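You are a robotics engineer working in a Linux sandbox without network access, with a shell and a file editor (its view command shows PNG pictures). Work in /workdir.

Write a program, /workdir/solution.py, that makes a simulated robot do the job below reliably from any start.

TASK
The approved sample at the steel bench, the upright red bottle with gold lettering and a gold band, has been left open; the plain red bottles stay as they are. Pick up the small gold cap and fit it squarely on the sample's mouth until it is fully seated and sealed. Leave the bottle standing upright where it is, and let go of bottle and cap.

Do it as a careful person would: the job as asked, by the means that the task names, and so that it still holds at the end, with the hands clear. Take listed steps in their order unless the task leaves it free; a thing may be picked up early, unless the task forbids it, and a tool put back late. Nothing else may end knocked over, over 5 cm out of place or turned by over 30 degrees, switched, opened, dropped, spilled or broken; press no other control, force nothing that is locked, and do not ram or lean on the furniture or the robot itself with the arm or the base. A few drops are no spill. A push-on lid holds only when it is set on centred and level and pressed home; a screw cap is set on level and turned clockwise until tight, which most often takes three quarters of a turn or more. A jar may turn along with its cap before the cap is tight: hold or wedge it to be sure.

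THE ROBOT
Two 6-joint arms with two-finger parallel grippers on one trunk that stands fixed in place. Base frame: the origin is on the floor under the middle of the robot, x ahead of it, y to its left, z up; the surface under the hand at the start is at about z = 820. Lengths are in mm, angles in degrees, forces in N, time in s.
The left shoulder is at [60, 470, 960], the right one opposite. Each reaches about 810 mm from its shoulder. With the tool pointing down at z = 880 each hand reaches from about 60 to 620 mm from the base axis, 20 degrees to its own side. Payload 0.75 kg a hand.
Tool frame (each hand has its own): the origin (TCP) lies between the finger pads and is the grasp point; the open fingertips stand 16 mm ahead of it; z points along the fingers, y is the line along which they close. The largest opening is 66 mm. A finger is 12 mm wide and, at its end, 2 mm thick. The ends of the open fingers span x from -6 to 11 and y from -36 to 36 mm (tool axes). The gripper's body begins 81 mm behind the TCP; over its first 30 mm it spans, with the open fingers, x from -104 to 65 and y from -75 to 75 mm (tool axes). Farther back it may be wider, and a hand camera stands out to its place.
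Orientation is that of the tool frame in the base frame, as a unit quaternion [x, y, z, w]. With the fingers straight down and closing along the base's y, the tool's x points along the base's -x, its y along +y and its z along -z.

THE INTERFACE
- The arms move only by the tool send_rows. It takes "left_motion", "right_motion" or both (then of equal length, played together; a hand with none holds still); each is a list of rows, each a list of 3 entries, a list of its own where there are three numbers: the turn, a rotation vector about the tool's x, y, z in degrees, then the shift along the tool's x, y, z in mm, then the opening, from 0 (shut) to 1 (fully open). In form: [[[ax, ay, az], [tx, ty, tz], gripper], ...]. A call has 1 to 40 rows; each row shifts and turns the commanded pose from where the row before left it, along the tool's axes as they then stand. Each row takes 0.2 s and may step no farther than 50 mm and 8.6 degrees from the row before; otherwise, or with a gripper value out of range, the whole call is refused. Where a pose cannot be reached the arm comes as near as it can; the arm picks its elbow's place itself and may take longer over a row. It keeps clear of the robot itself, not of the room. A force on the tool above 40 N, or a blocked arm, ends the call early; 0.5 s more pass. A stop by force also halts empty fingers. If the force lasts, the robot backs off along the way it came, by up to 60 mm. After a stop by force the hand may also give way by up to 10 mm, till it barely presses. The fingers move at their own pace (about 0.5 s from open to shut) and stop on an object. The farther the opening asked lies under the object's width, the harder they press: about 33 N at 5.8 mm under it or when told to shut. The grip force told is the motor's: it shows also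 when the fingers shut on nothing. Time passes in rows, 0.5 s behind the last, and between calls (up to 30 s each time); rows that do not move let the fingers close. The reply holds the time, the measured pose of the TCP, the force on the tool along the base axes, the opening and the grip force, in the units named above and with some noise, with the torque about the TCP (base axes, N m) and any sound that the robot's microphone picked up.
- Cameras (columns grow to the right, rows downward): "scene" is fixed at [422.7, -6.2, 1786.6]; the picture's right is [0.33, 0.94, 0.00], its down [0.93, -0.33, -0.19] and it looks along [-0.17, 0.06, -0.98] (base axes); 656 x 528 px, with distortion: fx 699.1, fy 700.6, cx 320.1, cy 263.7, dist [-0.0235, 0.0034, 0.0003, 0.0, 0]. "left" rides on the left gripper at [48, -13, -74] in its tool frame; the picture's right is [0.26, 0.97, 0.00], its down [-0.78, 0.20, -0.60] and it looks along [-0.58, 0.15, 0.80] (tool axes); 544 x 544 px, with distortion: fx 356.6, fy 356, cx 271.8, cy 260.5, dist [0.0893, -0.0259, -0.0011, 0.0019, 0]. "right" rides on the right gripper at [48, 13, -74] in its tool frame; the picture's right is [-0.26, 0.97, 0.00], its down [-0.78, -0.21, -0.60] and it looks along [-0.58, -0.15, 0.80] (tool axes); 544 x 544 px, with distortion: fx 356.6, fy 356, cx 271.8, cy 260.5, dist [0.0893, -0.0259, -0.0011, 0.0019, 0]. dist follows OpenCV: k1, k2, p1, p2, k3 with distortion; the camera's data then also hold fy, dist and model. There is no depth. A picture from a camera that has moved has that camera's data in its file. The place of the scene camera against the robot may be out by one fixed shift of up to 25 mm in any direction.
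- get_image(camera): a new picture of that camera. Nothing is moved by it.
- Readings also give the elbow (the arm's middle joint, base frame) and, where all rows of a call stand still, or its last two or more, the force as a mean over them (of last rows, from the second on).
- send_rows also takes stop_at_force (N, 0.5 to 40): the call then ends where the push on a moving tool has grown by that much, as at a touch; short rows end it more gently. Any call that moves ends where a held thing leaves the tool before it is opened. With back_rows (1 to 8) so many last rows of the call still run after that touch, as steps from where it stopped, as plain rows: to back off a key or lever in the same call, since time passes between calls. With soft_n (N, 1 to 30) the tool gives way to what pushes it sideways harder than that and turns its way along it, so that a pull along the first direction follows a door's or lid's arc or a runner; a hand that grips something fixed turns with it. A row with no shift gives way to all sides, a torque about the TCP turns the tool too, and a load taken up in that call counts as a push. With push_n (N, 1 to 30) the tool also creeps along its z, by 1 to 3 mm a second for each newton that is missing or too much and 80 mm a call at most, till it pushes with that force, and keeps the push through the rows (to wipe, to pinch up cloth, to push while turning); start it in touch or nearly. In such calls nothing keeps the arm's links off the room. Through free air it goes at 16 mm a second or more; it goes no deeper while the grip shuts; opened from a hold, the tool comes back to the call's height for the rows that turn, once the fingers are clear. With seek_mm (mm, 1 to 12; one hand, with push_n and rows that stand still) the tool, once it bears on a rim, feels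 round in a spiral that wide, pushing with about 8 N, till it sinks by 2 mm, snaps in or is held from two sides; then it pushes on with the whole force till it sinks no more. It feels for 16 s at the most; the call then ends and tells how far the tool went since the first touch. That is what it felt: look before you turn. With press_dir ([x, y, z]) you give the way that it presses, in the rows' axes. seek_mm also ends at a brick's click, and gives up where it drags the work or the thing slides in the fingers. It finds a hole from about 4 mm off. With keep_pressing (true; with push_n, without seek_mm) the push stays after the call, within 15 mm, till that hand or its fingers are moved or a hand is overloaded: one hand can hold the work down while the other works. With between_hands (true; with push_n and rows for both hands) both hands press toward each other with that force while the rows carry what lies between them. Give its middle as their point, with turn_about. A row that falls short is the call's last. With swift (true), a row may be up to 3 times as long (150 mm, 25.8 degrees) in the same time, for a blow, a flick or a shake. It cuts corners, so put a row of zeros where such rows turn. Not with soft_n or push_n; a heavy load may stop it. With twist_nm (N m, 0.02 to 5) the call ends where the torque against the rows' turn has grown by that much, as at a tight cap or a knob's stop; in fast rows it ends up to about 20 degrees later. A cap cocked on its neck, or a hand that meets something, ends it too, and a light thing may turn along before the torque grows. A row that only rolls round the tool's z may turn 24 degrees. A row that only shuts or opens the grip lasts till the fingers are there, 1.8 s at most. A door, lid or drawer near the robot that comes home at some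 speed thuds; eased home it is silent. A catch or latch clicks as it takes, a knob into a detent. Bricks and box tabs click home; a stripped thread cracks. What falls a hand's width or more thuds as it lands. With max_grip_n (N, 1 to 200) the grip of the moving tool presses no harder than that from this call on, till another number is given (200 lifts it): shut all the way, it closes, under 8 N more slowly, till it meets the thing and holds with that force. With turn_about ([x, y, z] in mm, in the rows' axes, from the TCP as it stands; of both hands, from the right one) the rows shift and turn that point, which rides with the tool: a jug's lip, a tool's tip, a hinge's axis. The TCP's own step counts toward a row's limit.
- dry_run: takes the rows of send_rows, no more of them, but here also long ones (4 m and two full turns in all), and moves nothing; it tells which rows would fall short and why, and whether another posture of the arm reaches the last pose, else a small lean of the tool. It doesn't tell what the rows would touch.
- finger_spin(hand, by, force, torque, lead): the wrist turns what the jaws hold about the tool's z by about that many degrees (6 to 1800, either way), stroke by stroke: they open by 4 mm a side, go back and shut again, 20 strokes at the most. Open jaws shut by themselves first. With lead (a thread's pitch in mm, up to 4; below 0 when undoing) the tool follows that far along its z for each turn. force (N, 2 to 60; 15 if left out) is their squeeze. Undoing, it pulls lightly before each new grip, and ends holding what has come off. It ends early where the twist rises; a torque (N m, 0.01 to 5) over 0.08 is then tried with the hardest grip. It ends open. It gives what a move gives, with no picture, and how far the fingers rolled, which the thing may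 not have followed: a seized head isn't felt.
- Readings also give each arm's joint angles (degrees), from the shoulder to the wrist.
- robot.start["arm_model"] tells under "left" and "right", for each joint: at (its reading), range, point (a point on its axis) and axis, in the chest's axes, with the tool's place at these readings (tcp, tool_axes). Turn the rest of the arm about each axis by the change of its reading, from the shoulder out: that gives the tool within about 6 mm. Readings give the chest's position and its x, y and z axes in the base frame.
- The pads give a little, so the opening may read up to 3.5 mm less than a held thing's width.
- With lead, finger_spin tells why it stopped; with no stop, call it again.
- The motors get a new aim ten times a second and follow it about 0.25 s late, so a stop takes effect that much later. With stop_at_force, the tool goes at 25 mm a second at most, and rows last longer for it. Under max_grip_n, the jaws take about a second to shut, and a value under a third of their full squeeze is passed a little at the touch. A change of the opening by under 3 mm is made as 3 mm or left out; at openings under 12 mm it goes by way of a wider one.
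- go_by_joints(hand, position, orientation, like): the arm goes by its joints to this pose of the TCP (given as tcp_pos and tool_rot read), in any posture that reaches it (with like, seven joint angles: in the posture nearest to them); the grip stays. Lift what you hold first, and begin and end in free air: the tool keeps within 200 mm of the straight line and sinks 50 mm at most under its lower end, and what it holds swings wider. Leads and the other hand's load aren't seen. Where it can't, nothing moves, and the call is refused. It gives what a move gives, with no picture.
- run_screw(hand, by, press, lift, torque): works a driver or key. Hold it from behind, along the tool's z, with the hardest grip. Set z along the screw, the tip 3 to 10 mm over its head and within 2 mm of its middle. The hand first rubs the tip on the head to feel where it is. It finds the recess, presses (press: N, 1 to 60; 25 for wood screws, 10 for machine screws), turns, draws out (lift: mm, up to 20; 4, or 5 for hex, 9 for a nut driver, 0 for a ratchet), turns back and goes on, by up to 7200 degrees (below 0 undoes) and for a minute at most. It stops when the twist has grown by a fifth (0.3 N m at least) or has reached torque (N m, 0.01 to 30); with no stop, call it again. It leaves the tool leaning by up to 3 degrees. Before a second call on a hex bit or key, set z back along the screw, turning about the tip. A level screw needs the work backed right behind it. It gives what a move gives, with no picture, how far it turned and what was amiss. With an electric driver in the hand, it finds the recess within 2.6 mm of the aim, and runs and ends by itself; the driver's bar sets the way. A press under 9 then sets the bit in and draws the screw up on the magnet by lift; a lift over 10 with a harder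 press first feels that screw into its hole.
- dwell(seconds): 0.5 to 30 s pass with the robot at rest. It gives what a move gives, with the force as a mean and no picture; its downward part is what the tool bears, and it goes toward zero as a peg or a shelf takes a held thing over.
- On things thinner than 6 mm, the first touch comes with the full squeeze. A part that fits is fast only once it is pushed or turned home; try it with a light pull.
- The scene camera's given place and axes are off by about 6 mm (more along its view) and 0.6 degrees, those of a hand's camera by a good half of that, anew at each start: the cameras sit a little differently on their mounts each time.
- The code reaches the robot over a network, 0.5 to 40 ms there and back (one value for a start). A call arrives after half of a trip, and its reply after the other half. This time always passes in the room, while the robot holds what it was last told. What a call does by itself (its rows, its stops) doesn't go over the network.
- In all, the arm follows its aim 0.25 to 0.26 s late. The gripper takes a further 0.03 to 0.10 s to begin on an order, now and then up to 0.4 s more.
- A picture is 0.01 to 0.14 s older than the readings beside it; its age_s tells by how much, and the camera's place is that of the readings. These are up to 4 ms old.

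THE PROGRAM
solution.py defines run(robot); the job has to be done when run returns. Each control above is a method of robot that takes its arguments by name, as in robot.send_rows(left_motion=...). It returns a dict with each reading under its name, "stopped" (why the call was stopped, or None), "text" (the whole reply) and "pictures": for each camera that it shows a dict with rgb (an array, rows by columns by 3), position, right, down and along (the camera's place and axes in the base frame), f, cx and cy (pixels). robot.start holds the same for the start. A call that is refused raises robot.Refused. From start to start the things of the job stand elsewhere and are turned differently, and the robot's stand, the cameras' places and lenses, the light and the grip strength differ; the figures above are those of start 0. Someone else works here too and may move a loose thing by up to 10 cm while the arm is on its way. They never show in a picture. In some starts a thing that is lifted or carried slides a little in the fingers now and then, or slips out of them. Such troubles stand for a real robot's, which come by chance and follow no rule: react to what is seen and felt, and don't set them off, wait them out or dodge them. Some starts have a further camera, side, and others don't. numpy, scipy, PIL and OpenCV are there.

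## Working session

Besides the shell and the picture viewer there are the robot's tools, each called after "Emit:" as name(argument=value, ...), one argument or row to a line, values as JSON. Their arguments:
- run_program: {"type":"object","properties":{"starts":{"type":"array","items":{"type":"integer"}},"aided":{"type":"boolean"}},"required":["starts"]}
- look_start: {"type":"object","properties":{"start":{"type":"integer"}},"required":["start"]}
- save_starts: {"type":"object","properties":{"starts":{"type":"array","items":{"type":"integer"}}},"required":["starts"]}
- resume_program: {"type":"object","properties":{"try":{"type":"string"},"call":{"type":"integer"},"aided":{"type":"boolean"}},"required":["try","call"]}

Start 0 reads:
t: 0.0
left_tcp_pos: [268.2, 111.3, 1153.1]
left_tool_rot: [0.0, 1.0, 0.005, -0.003]
left_force: [-0.1, 0.2, -0.4]
left_ft_torque: [0.0, 0.03, 0.0]
left_gripper_width: 66.0
left_grip_force: 0.0
left_joint angles: [59.9, 16.8, 0.0, 49.0, 0.0, 114.9, 59.8]
left_elbow: [131.8, 345.9, 1229.9]
right_tcp_pos: [277.0, -86.9, 1152.0]
right_tool_rot: [-0.001, 1.0, -0.005, -0.004]
right_force: [-0.4, 0.4, 0.7]
right_ft_torque: [0.0, -0.02, 0.02]
right_gripper_width: 66.0
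right_grip_force: 0.1
right_joint angles: [60.4, 24.9, 0.0, 36.3, 0.1, 119.6, 60.4]
right_elbow: [149.1, -312.8, 1207.1]
chest position: [0.0, -0.0, 960.0]
chest axes: [[1.0, 0.0, 0.0], [0.0, 1.0, 0.0], [0.0, 0.0, 1.0]]
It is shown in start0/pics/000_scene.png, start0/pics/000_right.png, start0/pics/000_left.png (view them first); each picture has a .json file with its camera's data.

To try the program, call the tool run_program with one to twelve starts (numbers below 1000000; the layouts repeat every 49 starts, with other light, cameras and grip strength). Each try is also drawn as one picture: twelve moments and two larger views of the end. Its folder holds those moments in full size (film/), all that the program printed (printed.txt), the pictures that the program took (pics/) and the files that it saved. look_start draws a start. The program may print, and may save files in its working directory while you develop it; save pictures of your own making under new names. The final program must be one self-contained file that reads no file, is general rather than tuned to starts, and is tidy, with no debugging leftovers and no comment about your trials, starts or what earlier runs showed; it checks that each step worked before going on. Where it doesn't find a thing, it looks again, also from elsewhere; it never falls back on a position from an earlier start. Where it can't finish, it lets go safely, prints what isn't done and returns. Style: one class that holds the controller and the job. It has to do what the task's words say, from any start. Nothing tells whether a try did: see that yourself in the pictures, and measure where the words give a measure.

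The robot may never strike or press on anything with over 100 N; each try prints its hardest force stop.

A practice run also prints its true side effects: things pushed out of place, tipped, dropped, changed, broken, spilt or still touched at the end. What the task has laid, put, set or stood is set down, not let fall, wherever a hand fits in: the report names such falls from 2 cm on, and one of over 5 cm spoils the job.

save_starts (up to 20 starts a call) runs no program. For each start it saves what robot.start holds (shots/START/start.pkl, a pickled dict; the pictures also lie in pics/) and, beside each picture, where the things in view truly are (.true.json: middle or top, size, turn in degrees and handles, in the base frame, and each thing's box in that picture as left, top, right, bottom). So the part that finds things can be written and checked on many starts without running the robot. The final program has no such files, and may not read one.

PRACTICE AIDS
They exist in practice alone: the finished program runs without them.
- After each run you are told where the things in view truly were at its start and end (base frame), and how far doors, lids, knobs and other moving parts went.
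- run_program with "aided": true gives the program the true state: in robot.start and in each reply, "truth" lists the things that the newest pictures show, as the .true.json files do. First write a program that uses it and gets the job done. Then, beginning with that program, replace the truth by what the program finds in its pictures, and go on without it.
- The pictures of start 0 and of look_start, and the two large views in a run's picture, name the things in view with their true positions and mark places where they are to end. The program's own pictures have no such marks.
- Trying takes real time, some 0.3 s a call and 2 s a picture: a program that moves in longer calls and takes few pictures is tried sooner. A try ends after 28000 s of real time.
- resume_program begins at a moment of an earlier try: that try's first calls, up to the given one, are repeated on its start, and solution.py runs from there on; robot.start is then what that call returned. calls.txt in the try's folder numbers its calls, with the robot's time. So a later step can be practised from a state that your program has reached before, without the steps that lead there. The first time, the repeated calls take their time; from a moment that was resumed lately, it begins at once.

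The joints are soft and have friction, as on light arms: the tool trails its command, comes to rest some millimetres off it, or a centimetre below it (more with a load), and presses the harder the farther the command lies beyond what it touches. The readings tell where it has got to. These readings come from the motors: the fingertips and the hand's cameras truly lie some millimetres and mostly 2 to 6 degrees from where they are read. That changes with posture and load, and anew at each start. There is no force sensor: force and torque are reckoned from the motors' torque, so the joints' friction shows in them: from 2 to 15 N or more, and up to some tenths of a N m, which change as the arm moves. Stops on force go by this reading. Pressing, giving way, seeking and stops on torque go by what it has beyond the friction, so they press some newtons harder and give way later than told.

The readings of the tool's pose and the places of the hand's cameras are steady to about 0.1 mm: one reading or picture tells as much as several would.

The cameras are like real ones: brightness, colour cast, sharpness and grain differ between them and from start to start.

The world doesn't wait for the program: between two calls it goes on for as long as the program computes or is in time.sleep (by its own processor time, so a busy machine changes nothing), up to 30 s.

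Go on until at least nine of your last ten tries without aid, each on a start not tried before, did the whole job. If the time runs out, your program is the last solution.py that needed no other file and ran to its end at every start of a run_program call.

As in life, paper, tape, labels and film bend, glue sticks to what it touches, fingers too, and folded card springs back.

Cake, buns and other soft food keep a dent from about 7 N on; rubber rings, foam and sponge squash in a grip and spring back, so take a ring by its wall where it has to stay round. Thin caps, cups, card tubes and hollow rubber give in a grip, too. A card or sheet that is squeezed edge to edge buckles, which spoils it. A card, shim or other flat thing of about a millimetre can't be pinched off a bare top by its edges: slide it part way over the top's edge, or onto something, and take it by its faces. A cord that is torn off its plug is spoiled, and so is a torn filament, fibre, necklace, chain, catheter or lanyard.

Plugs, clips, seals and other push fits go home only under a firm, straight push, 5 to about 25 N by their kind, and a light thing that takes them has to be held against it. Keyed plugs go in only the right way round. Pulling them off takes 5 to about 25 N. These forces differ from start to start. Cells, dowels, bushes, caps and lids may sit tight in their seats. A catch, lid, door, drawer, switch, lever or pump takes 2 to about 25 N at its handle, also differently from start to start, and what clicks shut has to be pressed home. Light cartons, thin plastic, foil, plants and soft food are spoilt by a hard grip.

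```bash
cd /workdir && ls -laR . | head -50 && for f in start0/pics/*.json; do echo $f; cat $f; echo; done; nproc; python3 -c "import cv2, scipy, numpy; print(cv2.__version__, scipy.__version__, numpy.__version__)"
```

```text
.:
total 16
drwxr-xr-x  4 agent agent 4096 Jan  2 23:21 .
drwxr-xr-x 22 root  root  4096 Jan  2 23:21 ..
drwxr-xr-x  2 agent agent 4096 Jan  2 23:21 pics
drwxr-xr-x  3 agent agent 4096 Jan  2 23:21 start0

./pics:
total 8
drwxr-xr-x 2 agent agent 4096 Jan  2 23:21 .
drwxr-xr-x 4 agent agent 4096 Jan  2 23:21 ..

./start0:
total 12
drwxr-xr-x 3 agent agent 4096 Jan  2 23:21 .
drwxr-xr-x 4 agent agent 4096 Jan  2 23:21 ..
drwxr-xr-x 2 agent agent 4096 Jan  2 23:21 pics

./start0/pics:
total 1176
drwxr-xr-x 2 agent agent   4096 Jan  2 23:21 .
drwxr-xr-x 3 agent agent   4096 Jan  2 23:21 ..
-rw-r--r-- 1 agent agent    274 Jan  1  1970 000_left.json
-rw-r--r-- 1 agent agent 329721 Jan  1  1970 000_left.png
-rw-r--r-- 1 agent agent    276 Jan  1  1970 000_right.json
-rw-r--r-- 1 agent agent 340193 Jan  1  1970 000_right.png
-rw-r--r-- 1 agent agent    269 Jan  1  1970 000_scene.json
-rw-r--r-- 1 agent agent 504137 Jan  1  1970 000_scene.png
start0/pics/000_left.json
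{"position": [220.7, 97.0, 1227.2], "right": [-0.2555, 0.9667, 0.0121], "down": [0.7789, 0.1984, 0.5949], "along": [0.5727, 0.1613, -0.8037], "f": 356.6, "cx": 271.8, "cy": 260.5, "fy": 356.0, "dist": [0.0893, -0.0259, -0.0011, 0.0019, 0], "model": "radial", "age_s": 0.034}
start0/pics/000_right.json
{"position": [228.0, -72.9, 1225.9], "right": [0.2542, 0.967, -0.0128], "down": [0.7802, -0.1972, 0.5936], "along": [0.5715, -0.1609, -0.8047], "f": 356.6, "cx": 271.8, "cy": 260.5, "fy": 356.0, "dist": [0.0893, -0.0259, -0.0011, 0.0019, 0], "model": "radial", "age_s": 0.025}
start0/pics/000_scene.json
{"position": [422.7, -6.2, 1786.6], "right": [0.3309, 0.9437, 0.0], "down": [0.9273, -0.3252, -0.1851], "along": [-0.1747, 0.0613, -0.9827], "f": 699.1, "cx": 320.1, "cy": 263.7, "fy": 700.6, "dist": [-0.0235, 0.0034, 0.0003, 0.0, 0], "model": "radial", "age_s": 0.044}
2
4.12.0 1.16.1 2.3.5
```

View /workdir/start0/pics/000_scene.png

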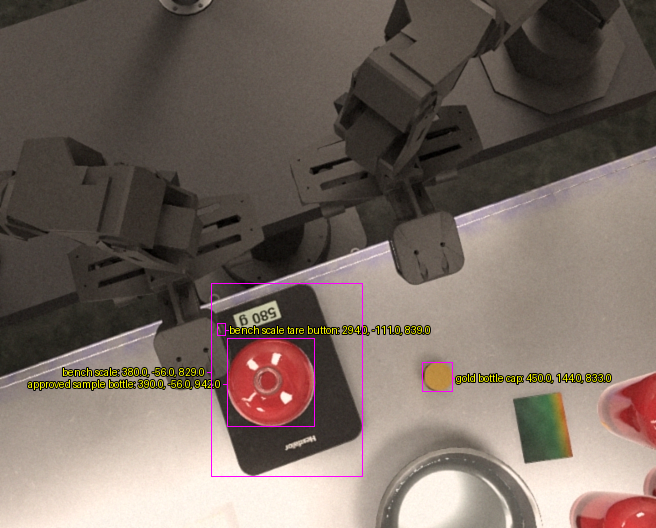

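View /workdir/start0/pics/000_right.png

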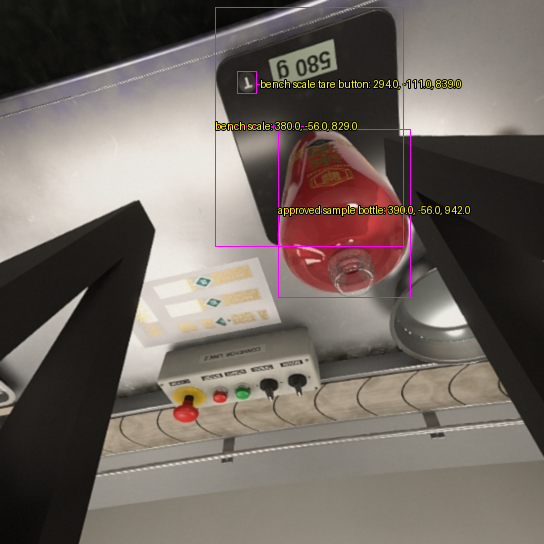

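View /workdir/start0/pics/000_left.png

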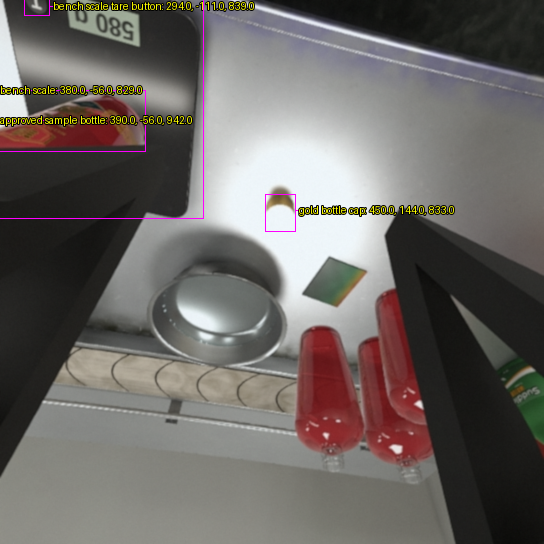

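Emit:
save_starts(
  starts=[0,1,2,3,4,5,6,7,8,9,10,11,12,13,14,15,16,17,18,19],
)

```text
shots/0: start.pkl, pics/000_scene.true.json, pics/000_right.true.json, pics/000_left.true.json
shots/1: start.pkl, pics/000_scene.true.json, pics/000_right.true.json, pics/000_left.true.json
shots/2: start.pkl, pics/000_scene.true.json, pics/000_right.true.json, pics/000_left.true.json
shots/3: start.pkl, pics/000_scene.true.json, pics/000_right.true.json, pics/000_left.true.json
shots/4: start.pkl, pics/000_scene.true.json, pics/000_right.true.json, pics/000_left.true.json
shots/5: start.pkl, pics/000_scene.true.json, pics/000_right.true.json, pics/000_left.true.json
shots/6: start.pkl, pics/000_scene.true.json, pics/000_right.true.json, pics/000_left.true.json
shots/7: start.pkl, pics/000_scene.true.json, pics/000_right.true.json, pics/000_left.true.json
shots/8: start.pkl, pics/000_scene.true.json, pics/000_right.true.json, pics/000_left.true.json
shots/9: start.pkl, pics/000_scene.true.json, pics/000_right.true.json, pics/000_left.true.json
shots/10: start.pkl, pics/000_scene.true.json, pics/000_right.true.json, pics/000_left.true.json
shots/11: start.pkl, pics/000_scene.true.json, pics/000_right.true.json, pics/000_left.true.json, pics/000_side.true.json
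shots/12: start.pkl, pics/000_scene.true.json, pics/000_right.true.json, pics/000_left.true.json
shots/13: start.pkl, pics/000_scene.true.json, pics/000_right.true.json, pics/000_left.true.json
shots/14: start.pkl, pics/000_scene.true.json, pics/000_right.true.json, pics/000_left.true.json
shots/15: start.pkl, pics/000_scene.true.json, pics/000_right.true.json, pics/000_left.true.json
shots/16: start.pkl, pics/000_scene.true.json, pics/000_right.true.json, pics/000_left.true.json
shots/17: start.pkl, pics/000_scene.true.json, pics/000_right.true.json, pics/000_left.true.json
shots/18: start.pkl, pics/000_scene.true.json, pics/000_right.true.json, pics/000_left.true.json
shots/19: start.pkl, pics/000_scene.true.json, pics/000_right.true.json, pics/000_left.true.json
```

Emit:
look_start(
  start=1,
)

```text
t: 0.0
left_tcp_pos: [271.7, 103.0, 1153.6]
left_tool_rot: [0.0, 1.0, 0.005, -0.003]
left_force: [-0.1, -0.8, -0.4]
left_ft_torque: [-0.04, -0.06, -0.01]
left_gripper_width: 66.1
left_grip_force: 0.0
left_joint angles: [60.0, 19.3, 0.0, 45.0, 0.0, 116.3, 60.0]
left_elbow: [138.1, 335.1, 1222.9]
right_tcp_pos: [270.5, -105.6, 1152.7]
right_tool_rot: [0.0, 1.0, -0.005, -0.003]
right_force: [0.4, 0.7, 1.2]
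right_ft_torque: [-0.05, -0.01, -0.01]
right_gripper_width: 66.1
right_grip_force: 0.0
right_joint angles: [60.0, 18.4, 0.0, 46.6, 0.1, 115.7, 60.0]
right_elbow: [135.8, -339.0, 1225.9]
chest position: [0.1, -0.0, 960.0]
chest axes: [[1.0, -0.0002, 0.0], [0.0002, 1.0, 0.0], [0.0, 0.0, 1.0]]
pictures: runs/002_start1/pics/000_scene.png, runs/002_start1/pics/000_right.png, runs/002_start1/pics/000_left.png
```

```bash
cd /workdir && for f in shots/0/pics/*.true.json; do echo $f; cat $f; echo; done; python3 -c "
import pickle,pprint
d=pickle.load(open('shots/0/start.pkl','rb'))
for k,v in d.items():
    if k=='pictures':
        for c,p in v.items(): print(c,{a:(b if a!='rgb' else b.shape) for a,b in p.items()})
    else: print(k, v)
"; ls shots/11/pics
```

```text
shots/0/pics/000_left.true.json
{"time_s": 0.0, "things": [{"name": "approved sample bottle", "centre": [390.0, -56.0, 942.0], "size": [97.0, 97.0, 208.0], "yaw": -90.0, "tilt": 0, "foot_top_z": [838.0, 1046.0], "box": [-17, 90, 145, 151]}, {"name": "bench scale tare button", "centre": [294.0, -111.0, 839.0], "handles": [[294.0, -111.0, 840.0]], "moves": "slides", "axis": [0.0, 0.0, -1.0], "now": -0.0, "shut_open": [0.0, 2.0], "box": [24, -12, 49, 15]}, {"name": "bench scale", "centre": [380.0, -56.0, 829.0], "size": [170.0, 220.0, 18.0], "yaw": -90.0, "tilt": 0, "foot_top_z": [820.0, 838.0], "box": [-2, -33, 203, 218]}, {"name": "gold bottle cap", "centre": [450.0, 144.0, 833.0], "size": [37.0, 37.0, 27.0], "yaw": -90.0, "tilt": 0, "foot_top_z": [820.0, 847.0], "box": [265, 194, 295, 231]}]}
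shots/0/pics/000_right.true.json
{"time_s": 0.0, "things": [{"name": "approved sample bottle", "centre": [390.0, -56.0, 942.0], "size": [97.0, 97.0, 208.0], "yaw": -90.0, "tilt": 0, "foot_top_z": [838.0, 1046.0], "box": [278, 129, 410, 297]}, {"name": "bench scale tare button", "centre": [294.0, -111.0, 839.0], "handles": [[294.0, -111.0, 840.0]], "moves": "slides", "axis": [0.0, 0.0, -1.0], "now": -0.0, "shut_open": [0.0, 2.0], "box": [237, 71, 256, 93]}, {"name": "bench scale", "centre": [380.0, -56.0, 829.0], "size": [170.0, 220.0, 18.0], "yaw": -90.0, "tilt": 0, "foot_top_z": [820.0, 838.0], "box": [215, 7, 403, 246]}, {"name": "gold bottle cap", "centre": [450.0, 144.0, 833.0], "size": [37.0, 37.0, 27.0], "yaw": -90.0, "tilt": 0, "foot_top_z": [820.0, 847.0]}]}
shots/0/pics/000_scene.true.json
{"time_s": 0.0, "things": [{"name": "approved sample bottle", "centre": [390.0, -56.0, 942.0], "size": [97.0, 97.0, 208.0], "yaw": -90.0, "tilt": 0, "foot_top_z": [838.0, 1046.0], "box": [227, 338, 314, 426]}, {"name": "bench scale tare button", "centre": [294.0, -111.0, 839.0], "handles": [[294.0, -111.0, 840.0]], "moves": "slides", "axis": [0.0, 0.0, -1.0], "now": -0.0, "shut_open": [0.0, 2.0], "box": [217, 323, 225, 335]}, {"name": "bench scale", "centre": [380.0, -56.0, 829.0], "size": [170.0, 220.0, 18.0], "yaw": -90.0, "tilt": 0, "foot_top_z": [820.0, 838.0], "box": [211, 283, 362, 476]}, {"name": "gold bottle cap", "centre": [450.0, 144.0, 833.0], "size": [37.0, 37.0, 27.0], "yaw": -90.0, "tilt": 0, "foot_top_z": [820.0, 847.0], "box": [422, 362, 452, 391]}]}
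stopped None
text t: 0.0
left_tcp_pos: [268.2, 111.3, 1153.1]
left_tool_rot: [0.0, 1.0, 0.005, -0.003]
left_force: [-0.1, 0.2, -0.4]
left_ft_torque: [0.0, 0.03, 0.0]
left_gripper_width: 66.0
left_grip_force: 0.0
left_joint angles: [59.9, 16.8, 0.0, 49.0, 0.0, 114.9, 59.8]
left_elbow: [131.8, 345.9, 1229.9]
right_tcp_pos: [277.0, -86.9, 1152.0]
right_tool_rot: [-0.001, 1.0, -0.005, -0.004]
right_force: [-0.4, 0.4, 0.7]
right_ft_torque: [0.0, -0.02, 0.02]
right_gripper_width: 66.0
right_grip_force: 0.1
right_joint angles: [60.4, 24.9, 0.0, 36.3, 0.1, 119.6, 60.4]
right_elbow: [149.1, -312.8, 1207.1]
chest position: [0.0, -0.0, 960.0]
chest axes: [[1.0, 0.0, 0.0], [0.0, 1.0, 0.0], [0.0, 0.0, 1.0]]
t 0.0
left_tcp_pos [268.2, 111.3, 1153.1]
left_tool_rot [0.0, 1.0, 0.005, -0.003]
left_force [-0.1, 0.2, -0.4]
left_ft_torque [0.0, 0.03, 0.0]
left_gripper_width 66.0
left_grip_force 0.0
left_joint angles [59.9, 16.8, 0.0, 49.0, 0.0, 114.9, 59.8]
left_elbow [131.8, 345.9, 1229.9]
right_tcp_pos [277.0, -86.9, 1152.0]
right_tool_rot [-0.001, 1.0, -0.005, -0.004]
right_force [-0.4, 0.4, 0.7]
right_ft_torque [0.0, -0.02, 0.02]
right_gripper_width 66.0
right_grip_force 0.1
right_joint angles [60.4, 24.9, 0.0, 36.3, 0.1, 119.6, 60.4]
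right_elbow [149.1, -312.8, 1207.1]
chest position [0.0, -0.0, 960.0]
chest axes [[1.0, 0.0, 0.0], [0.0, 1.0, 0.0], [0.0, 0.0, 1.0]]
scene {'position': array([ 422.7,   -6.2, 1786.6]), 'right': array([0.3309, 0.9437, 0.    ]), 'down': array([ 0.9273, -0.3252, -0.1851]), 'along': array([-0.1747,  0.0613, -0.9827]), 'f': 699.1, 'cx': 320.1, 'cy': 263.7, 'fy': 700.6, 'dist': array([-0.0235,  0.0034,  0.0003,  0.    ,  0.    ]), 'model': 'radial', 'age_s': 0.044, 'rgb': (528, 656, 3)}
right {'position': array([ 228. ,  -72.9, 1225.9]), 'right': array([ 0.2542,  0.967 , -0.0128]), 'down': array([ 0.7802, -0.1972,  0.5936]), 'along': array([ 0.5715, -0.1609, -0.8047]), 'f': 356.6, 'cx': 271.8, 'cy': 260.5, 'fy': 356.0, 'dist': array([ 0.0893, -0.0259, -0.0011,  0.0019,  0.    ]), 'model': 'radial', 'age_s': 0.025, 'rgb': (544, 544, 3)}
left {'position': array([ 220.7,   97. , 1227.2]), 'right': array([-0.2555,  0.9667,  0.0121]), 'down': array([0.7789, 0.1984, 0.5949]), 'along': array([ 0.5727,  0.1613, -0.8037]), 'f': 356.6, 'cx': 271.8, 'cy': 260.5, 'fy': 356.0, 'dist': array([ 0.0893, -0.0259, -0.0011,  0.0019,  0.    ]), 'model': 'radial', 'age_s': 0.034, 'rgb': (544, 544, 3)}
arm_model {'left': {'at': [59.87, 16.78, 0.0, 49.03, 0.01, 114.92, 59.78], 'range': [[-175.0, 175.0], [-104.0, 70.0], [0.0, 0.0], [2.0, 178.0], [-175.0, 175.0], [-105.0, 126.0], [-175.0, 175.0]], 'point': [[60.0, 470.0, -48.1], [60.0, 470.0, 0.0], [60.0, 470.0, 0.0], [132.1, 345.8, 270.0], [223.7, 188.0, 352.0], [269.5, 109.1, 392.9], [268.8, 110.2, 288.2]], 'axis': [[0.0, 0.0, -1.0], [0.8649, 0.502, 0.0], [0.0, 0.0, 0.0], [0.8649, 0.502, 0.0], [-0.4579, 0.789, -0.4097], [0.8649, 0.5019, -0.0001], [0.0065, -0.0111, 0.9999]], 'slides': [False, False, False, False, False, False, False], 'tcp': [268.2,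 111.3, 193.2], 'tool_axes': [[-1.0, 0.0008, 0.0058], [0.0008, 0.9999, 0.0111], [-0.0058, 0.0111, -0.9999]]}, 'right': {'at': [60.42, 24.89, 0.0, 36.28, 0.11, 119.64, 60.36], 'range': [[-175.0, 175.0], [-104.0, 70.0], [0.0, 0.0], [2.0, 178.0], [-175.0, 175.0], [-105.0, 126.0], [-175.0, 175.0]], 'point': [[60.0, -470.0, -48.0], [60.0, -470.0, 0.0], [60.0, -470.0, 0.0], [149.0, -313.2, 247.1], [235.5, -160.9, 343.6], [278.7, -84.7, 391.8], [277.8, -85.9, 287.1]], 'axis': [[0.0, 0.0, 1.0], [-0.8697, 0.4936, 0.0], [0.0, 0.0, 0.0], [-0.8697, 0.4936, 0.0], [0.4324, 0.7618, 0.4823], [-0.8701, 0.4928, 0.0016], [-0.0083, -0.0113, -0.9999]], 'slides': [False, False, False, False, False, False, False], 'tcp': [277.1, -86.9, 192.1], 'tool_axes': [[-1.0, -0.0012, 0.0075], [-0.0012, 0.9999, -0.0113], [-0.0075, -0.0113, -0.9999]]}}
000_left.json
000_left.png
000_left.true.json
000_right.json
000_right.png
000_right.true.json
000_scene.json
000_scene.png
000_scene.true.json
000_side.json
000_side.png
000_side.true.json
```

Emit:
save_starts(
  starts=[20,21,22,23,24,25,26,27,28,29,30,31,32,33,34,35,36,37,38,39],
)

```text
shots/20: start.pkl, pics/000_scene.true.json, pics/000_right.true.json, pics/000_left.true.json, pics/000_side.true.json
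shots/21: start.pkl, pics/000_scene.true.json, pics/000_right.true.json, pics/000_left.true.json
shots/22: start.pkl, pics/000_scene.true.json, pics/000_right.true.json, pics/000_left.true.json
shots/23: start.pkl, pics/000_scene.true.json, pics/000_right.true.json, pics/000_left.true.json
shots/24: start.pkl, pics/000_scene.true.json, pics/000_right.true.json, pics/000_left.true.json
shots/25: start.pkl, pics/000_scene.true.json, pics/000_right.true.json, pics/000_left.true.json, pics/000_side.true.json
shots/26: start.pkl, pics/000_scene.true.json, pics/000_right.true.json, pics/000_left.true.json
shots/27: start.pkl, pics/000_scene.true.json, pics/000_right.true.json, pics/000_left.true.json
shots/28: start.pkl, pics/000_scene.true.json, pics/000_right.true.json, pics/000_left.true.json
shots/29: start.pkl, pics/000_scene.true.json, pics/000_right.true.json, pics/000_left.true.json, pics/000_side.true.json
shots/30: start.pkl, pics/000_scene.true.json, pics/000_right.true.json, pics/000_left.true.json
shots/31: start.pkl, pics/000_scene.true.json, pics/000_right.true.json, pics/000_left.true.json
shots/32: start.pkl, pics/000_scene.true.json, pics/000_right.true.json, pics/000_left.true.json
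shots/33: start.pkl, pics/000_scene.true.json, pics/000_right.true.json, pics/000_left.true.json
shots/34: start.pkl, pics/000_scene.true.json, pics/000_right.true.json, pics/000_left.true.json
shots/35: start.pkl, pics/000_scene.true.json, pics/000_right.true.json, pics/000_left.true.json
shots/36: start.pkl, pics/000_scene.true.json, pics/000_right.true.json, pics/000_left.true.json
shots/37: start.pkl, pics/000_scene.true.json, pics/000_right.true.json, pics/000_left.true.json
shots/38: start.pkl, pics/000_scene.true.json, pics/000_right.true.json, pics/000_left.true.json
shots/39: start.pkl, pics/000_scene.true.json, pics/000_right.true.json, pics/000_left.true.json, pics/000_side.true.json
```

```bash
cd /workdir && mkdir -p dev && cat > dev/summ.py <<'E'
import json,pickle,glob,numpy as np
for s in range(40):
    d=pickle.load(open(f'shots/{s}/start.pkl','rb'))
    th={}
    for f in glob.glob(f'shots/{s}/pics/*.true.json'):
        for t in json.load(open(f))['things']: th[t['name']]=t
    b=th.get('approved sample bottle');c=th.get('gold bottle cap');sc=th.get('bench scale')
    p=d['pictures']['scene']
    print(s,'B',b['centre'],b['size'],b['yaw'],b['foot_top_z'],'C',c['centre'],c['size'],c['tilt'],'S',sc and (sc['centre'],sc['yaw']),[n for n in th if n not in('approved sample bottle','gold bottle cap','bench scale','bench scale tare button')])
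for s in range(40):
    d=pickle.load(open(f'shots/{s}/start.pkl','rb'))
    p=d['pictures']['scene']
    print(s,p['position'],p['along'],p['f'],p['rgb'].shape,d['pictures']['left']['f'],d['pictures']['left']['rgb'].shape,d['left_tcp_pos'],d['right_tcp_pos'],d['chest position'],d['arm_model']['left']['point'][1])
E
python3 dev/summ.py
cat > dev/mont.py <<'E'
import sys,cv2,numpy as np
def mont(files,out,cols=4,size=400,labels=None):
    ims=[]
    for i,f in enumerate(files):
        im=cv2.imread(f) if isinstance(f,str) else f
        s=size/max(im.shape[:2]); im=cv2.resize(im,None,fx=s,fy=s,interpolation=cv2.INTER_AREA if s<1 else cv2.INTER_CUBIC)
        c=np.zeros((size,size,3),np.uint8); c[:im.shape[0],:im.shape[1]]=im[:size,:size]
        cv2.putText(c,str(labels[i]) if labels else (f[-28:] if isinstance(f,str) else str(i)),(3,14),0,0.5,(0,255,255),1)
        ims.append(c)
    while len(ims)%cols: ims.append(np.zeros_like(ims[0]))
    cv2.imwrite(out,np.vstack([np.hstack(ims[i:i+cols]) for i in range(0,len(ims),cols)]))
if __name__=='__main__':
    mont(sys.argv[4:],sys.argv[1],int(sys.argv[2]),int(sys.argv[3]))
E
python3 dev/mont.py dev/m1.png 5 390 $(for i in $(seq 0 19); do echo shots/$i/pics/000_scene.png; done)
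python3 dev/mont.py dev/m2.png 5 390 $(for i in $(seq 20 39); do echo shots/$i/pics/000_scene.png; done)
```

```text
0 B [390.0, -56.0, 942.0] [97.0, 97.0, 208.0] -90.0 [838.0, 1046.0] C [450.0, 144.0, 833.0] [37.0, 37.0, 27.0] 0 S ([380.0, -56.0, 829.0], -90.0) []
1 B [440.0, -41.0, 942.0] [97.0, 97.0, 208.0] -90.0 [838.0, 1046.0] C [500.0, 159.0, 833.0] [37.0, 37.0, 27.0] 0 S ([430.0, -41.0, 829.0], -90.0) []
2 B [390.0, -78.0, 942.0] [97.0, 97.0, 208.0] -90.0 [838.0, 1046.0] C [450.0, 122.0, 833.0] [37.0, 37.0, 27.0] 0 S ([380.0, -78.0, 829.0], -90.0) []
3 B [338.0, -100.0, 942.0] [97.0, 97.0, 208.0] -90.0 [838.0, 1046.0] C [398.0, 100.0, 833.0] [37.0, 37.0, 27.0] 0 S ([328.0, -100.0, 829.0], -90.0) ['plain red bottle', 'green rubber squeegee', 'gold band decal', 'steel water bowl']
4 B [340.0, -98.0, 942.0] [97.0, 97.0, 208.0] -90.0 [838.0, 1046.0] C [400.0, 102.0, 833.0] [37.0, 37.0, 27.0] 0 S ([330.0, -98.0, 829.0], -90.0) ['plain red bottle', 'gold band decal', 'green rubber squeegee', 'film with spare decals']
5 B [347.0, -150.0, 942.0] [97.0, 97.0, 208.0] -90.0 [838.0, 1046.0] C [407.0, 50.0, 833.0] [37.0, 37.0, 27.0] 0 S ([337.0, -150.0, 829.0], -90.0) ['plain red bottle', 'water spray trigger', 'gold band decal']
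6 B [340.0, 4.0, 942.0] [97.0, 97.0, 208.0] -90.0 [838.0, 1046.0] C [400.0, 204.0, 833.0] [37.0, 37.0, 27.0] 0 S ([330.0, 4.0, 829.0], -90.0) ['plain red bottle', 'gold name decal', 'green rubber squeegee', 'square gold decal', 'gold band decal', 'steel water bowl', 'film with spare decals']
7 B [340.0, 96.0, 942.0] [97.0, 97.0, 208.0] -90.0 [838.0, 1046.0] C [400.0, 296.0, 833.0] [37.0, 37.0, 27.0] 0 S ([330.0, 96.0, 829.0], -90.0) ['plain red bottle', 'green rubber squeegee', 'square gold decal', 'steel water bowl', 'gold name decal', 'clear film sheet']
8 B [340.0, -68.0, 942.0] [97.0, 97.0, 208.0] -90.0 [838.0, 1046.0] C [400.0, 132.0, 833.0] [37.0, 37.0, 27.0] 0 S ([330.0, -68.0, 829.0], -90.0) ['gold band decal', 'green rubber squeegee', 'plain red bottle', 'steel water bowl', 'film with spare decals']
9 B [440.0, -74.0, 942.0] [97.0, 97.0, 208.0] -90.0 [838.0, 1046.0] C [500.0, 126.0, 833.0] [37.0, 37.0, 27.0] 0 S ([430.0, -74.0, 829.0], -90.0) []
10 B [390.0, -33.0, 942.0] [97.0, 97.0, 208.0] -90.0 [838.0, 1046.0] C [450.0, 167.0, 833.0] [37.0, 37.0, 27.0] 0 S ([380.0, -33.0, 829.0], -90.0) ['gold band decal']
11 B [440.0, -142.0, 942.0] [97.0, 97.0, 208.0] -90.0 [838.0, 1046.0] C [500.0, 58.0, 833.0] [37.0, 37.0, 27.0] 0 S ([430.0, -142.0, 829.0], -90.0) []
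12 B [390.0, 34.0, 942.0] [97.0, 97.0, 208.0] -90.0 [838.0, 1046.0] C [450.0, 234.0, 833.0] [37.0, 37.0, 27.0] 0 S ([380.0, 34.0, 829.0], -90.0) ['plain red bottle', 'green rubber squeegee']
13 B [340.0, -58.0, 942.0] [97.0, 97.0, 208.0] -90.0 [838.0, 1046.0] C [400.0, 142.0, 833.0] [37.0, 37.0, 27.0] 0 S ([330.0, -58.0, 829.0], -90.0) ['gold band decal', 'plain red bottle', 'green rubber squeegee']
14 B [340.0, -50.0, 942.0] [97.0, 97.0, 208.0] -90.0 [838.0, 1046.0] C [400.0, 150.0, 833.0] [37.0, 37.0, 27.0] 0 S ([330.0, -50.0, 829.0], -90.0) ['gold band decal', 'green rubber squeegee', 'plain red bottle', 'steel water bowl']
15 B [440.0, -54.0, 942.0] [97.0, 97.0, 208.0] -90.0 [838.0, 1046.0] C [500.0, 146.0, 833.0] [37.0, 37.0, 27.0] 0 S ([430.0, -54.0, 829.0], -90.0) []
16 B [350.0, -100.0, 942.0] [97.0, 97.0, 208.0] -90.0 [838.0, 1046.0] C [410.0, 100.0, 833.0] [37.0, 37.0, 27.0] 0 S ([340.0, -100.0, 829.0], -90.0) ['gold band decal', 'plain red bottle', 'green rubber squeegee', 'steel water bowl']
17 B [440.0, -70.0, 942.0] [97.0, 97.0, 208.0] -90.0 [838.0, 1046.0] C [500.0, 130.0, 833.0] [37.0, 37.0, 27.0] 0 S ([430.0, -70.0, 829.0], -90.0) []
18 B [390.0, -85.0, 942.0] [97.0, 97.0, 208.0] -90.0 [838.0, 1046.0] C [450.0, 115.0, 833.0] [37.0, 37.0, 27.0] 0 S ([380.0, -85.0, 829.0], -90.0) ['gold band decal', 'film with spare decals', 'plain red bottle']
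19 B [440.0, -127.0, 942.0] [97.0, 97.0, 208.0] -90.0 [838.0, 1046.0] C [500.0, 73.0, 833.0] [37.0, 37.0, 27.0] 0 S ([430.0, -127.0, 829.0], -90.0) ['gold band decal']
20 B [390.0, -54.0, 942.0] [97.0, 97.0, 208.0] -90.0 [838.0, 1046.0] C [450.0, 146.0, 833.0] [37.0, 37.0, 27.0] 0 S ([380.0, -54.0, 829.0], -90.0) []Traceback (most recent call last):
  File "/workdir/dev/summ.py", line 9, in <module>
    print(s,'B',b['centre'],b['size'],b['yaw'],b['foot_top_z'],'C',c['centre'],c['size'],c['tilt'],'S',sc and (sc['centre'],sc['yaw']),[n for n in th if n not in('approved sample bottle','gold bottle cap','bench scale','bench scale tare button')])
                                                                   ~^^^^^^^^^^
TypeError: 'NoneType' object is not subscriptable
```

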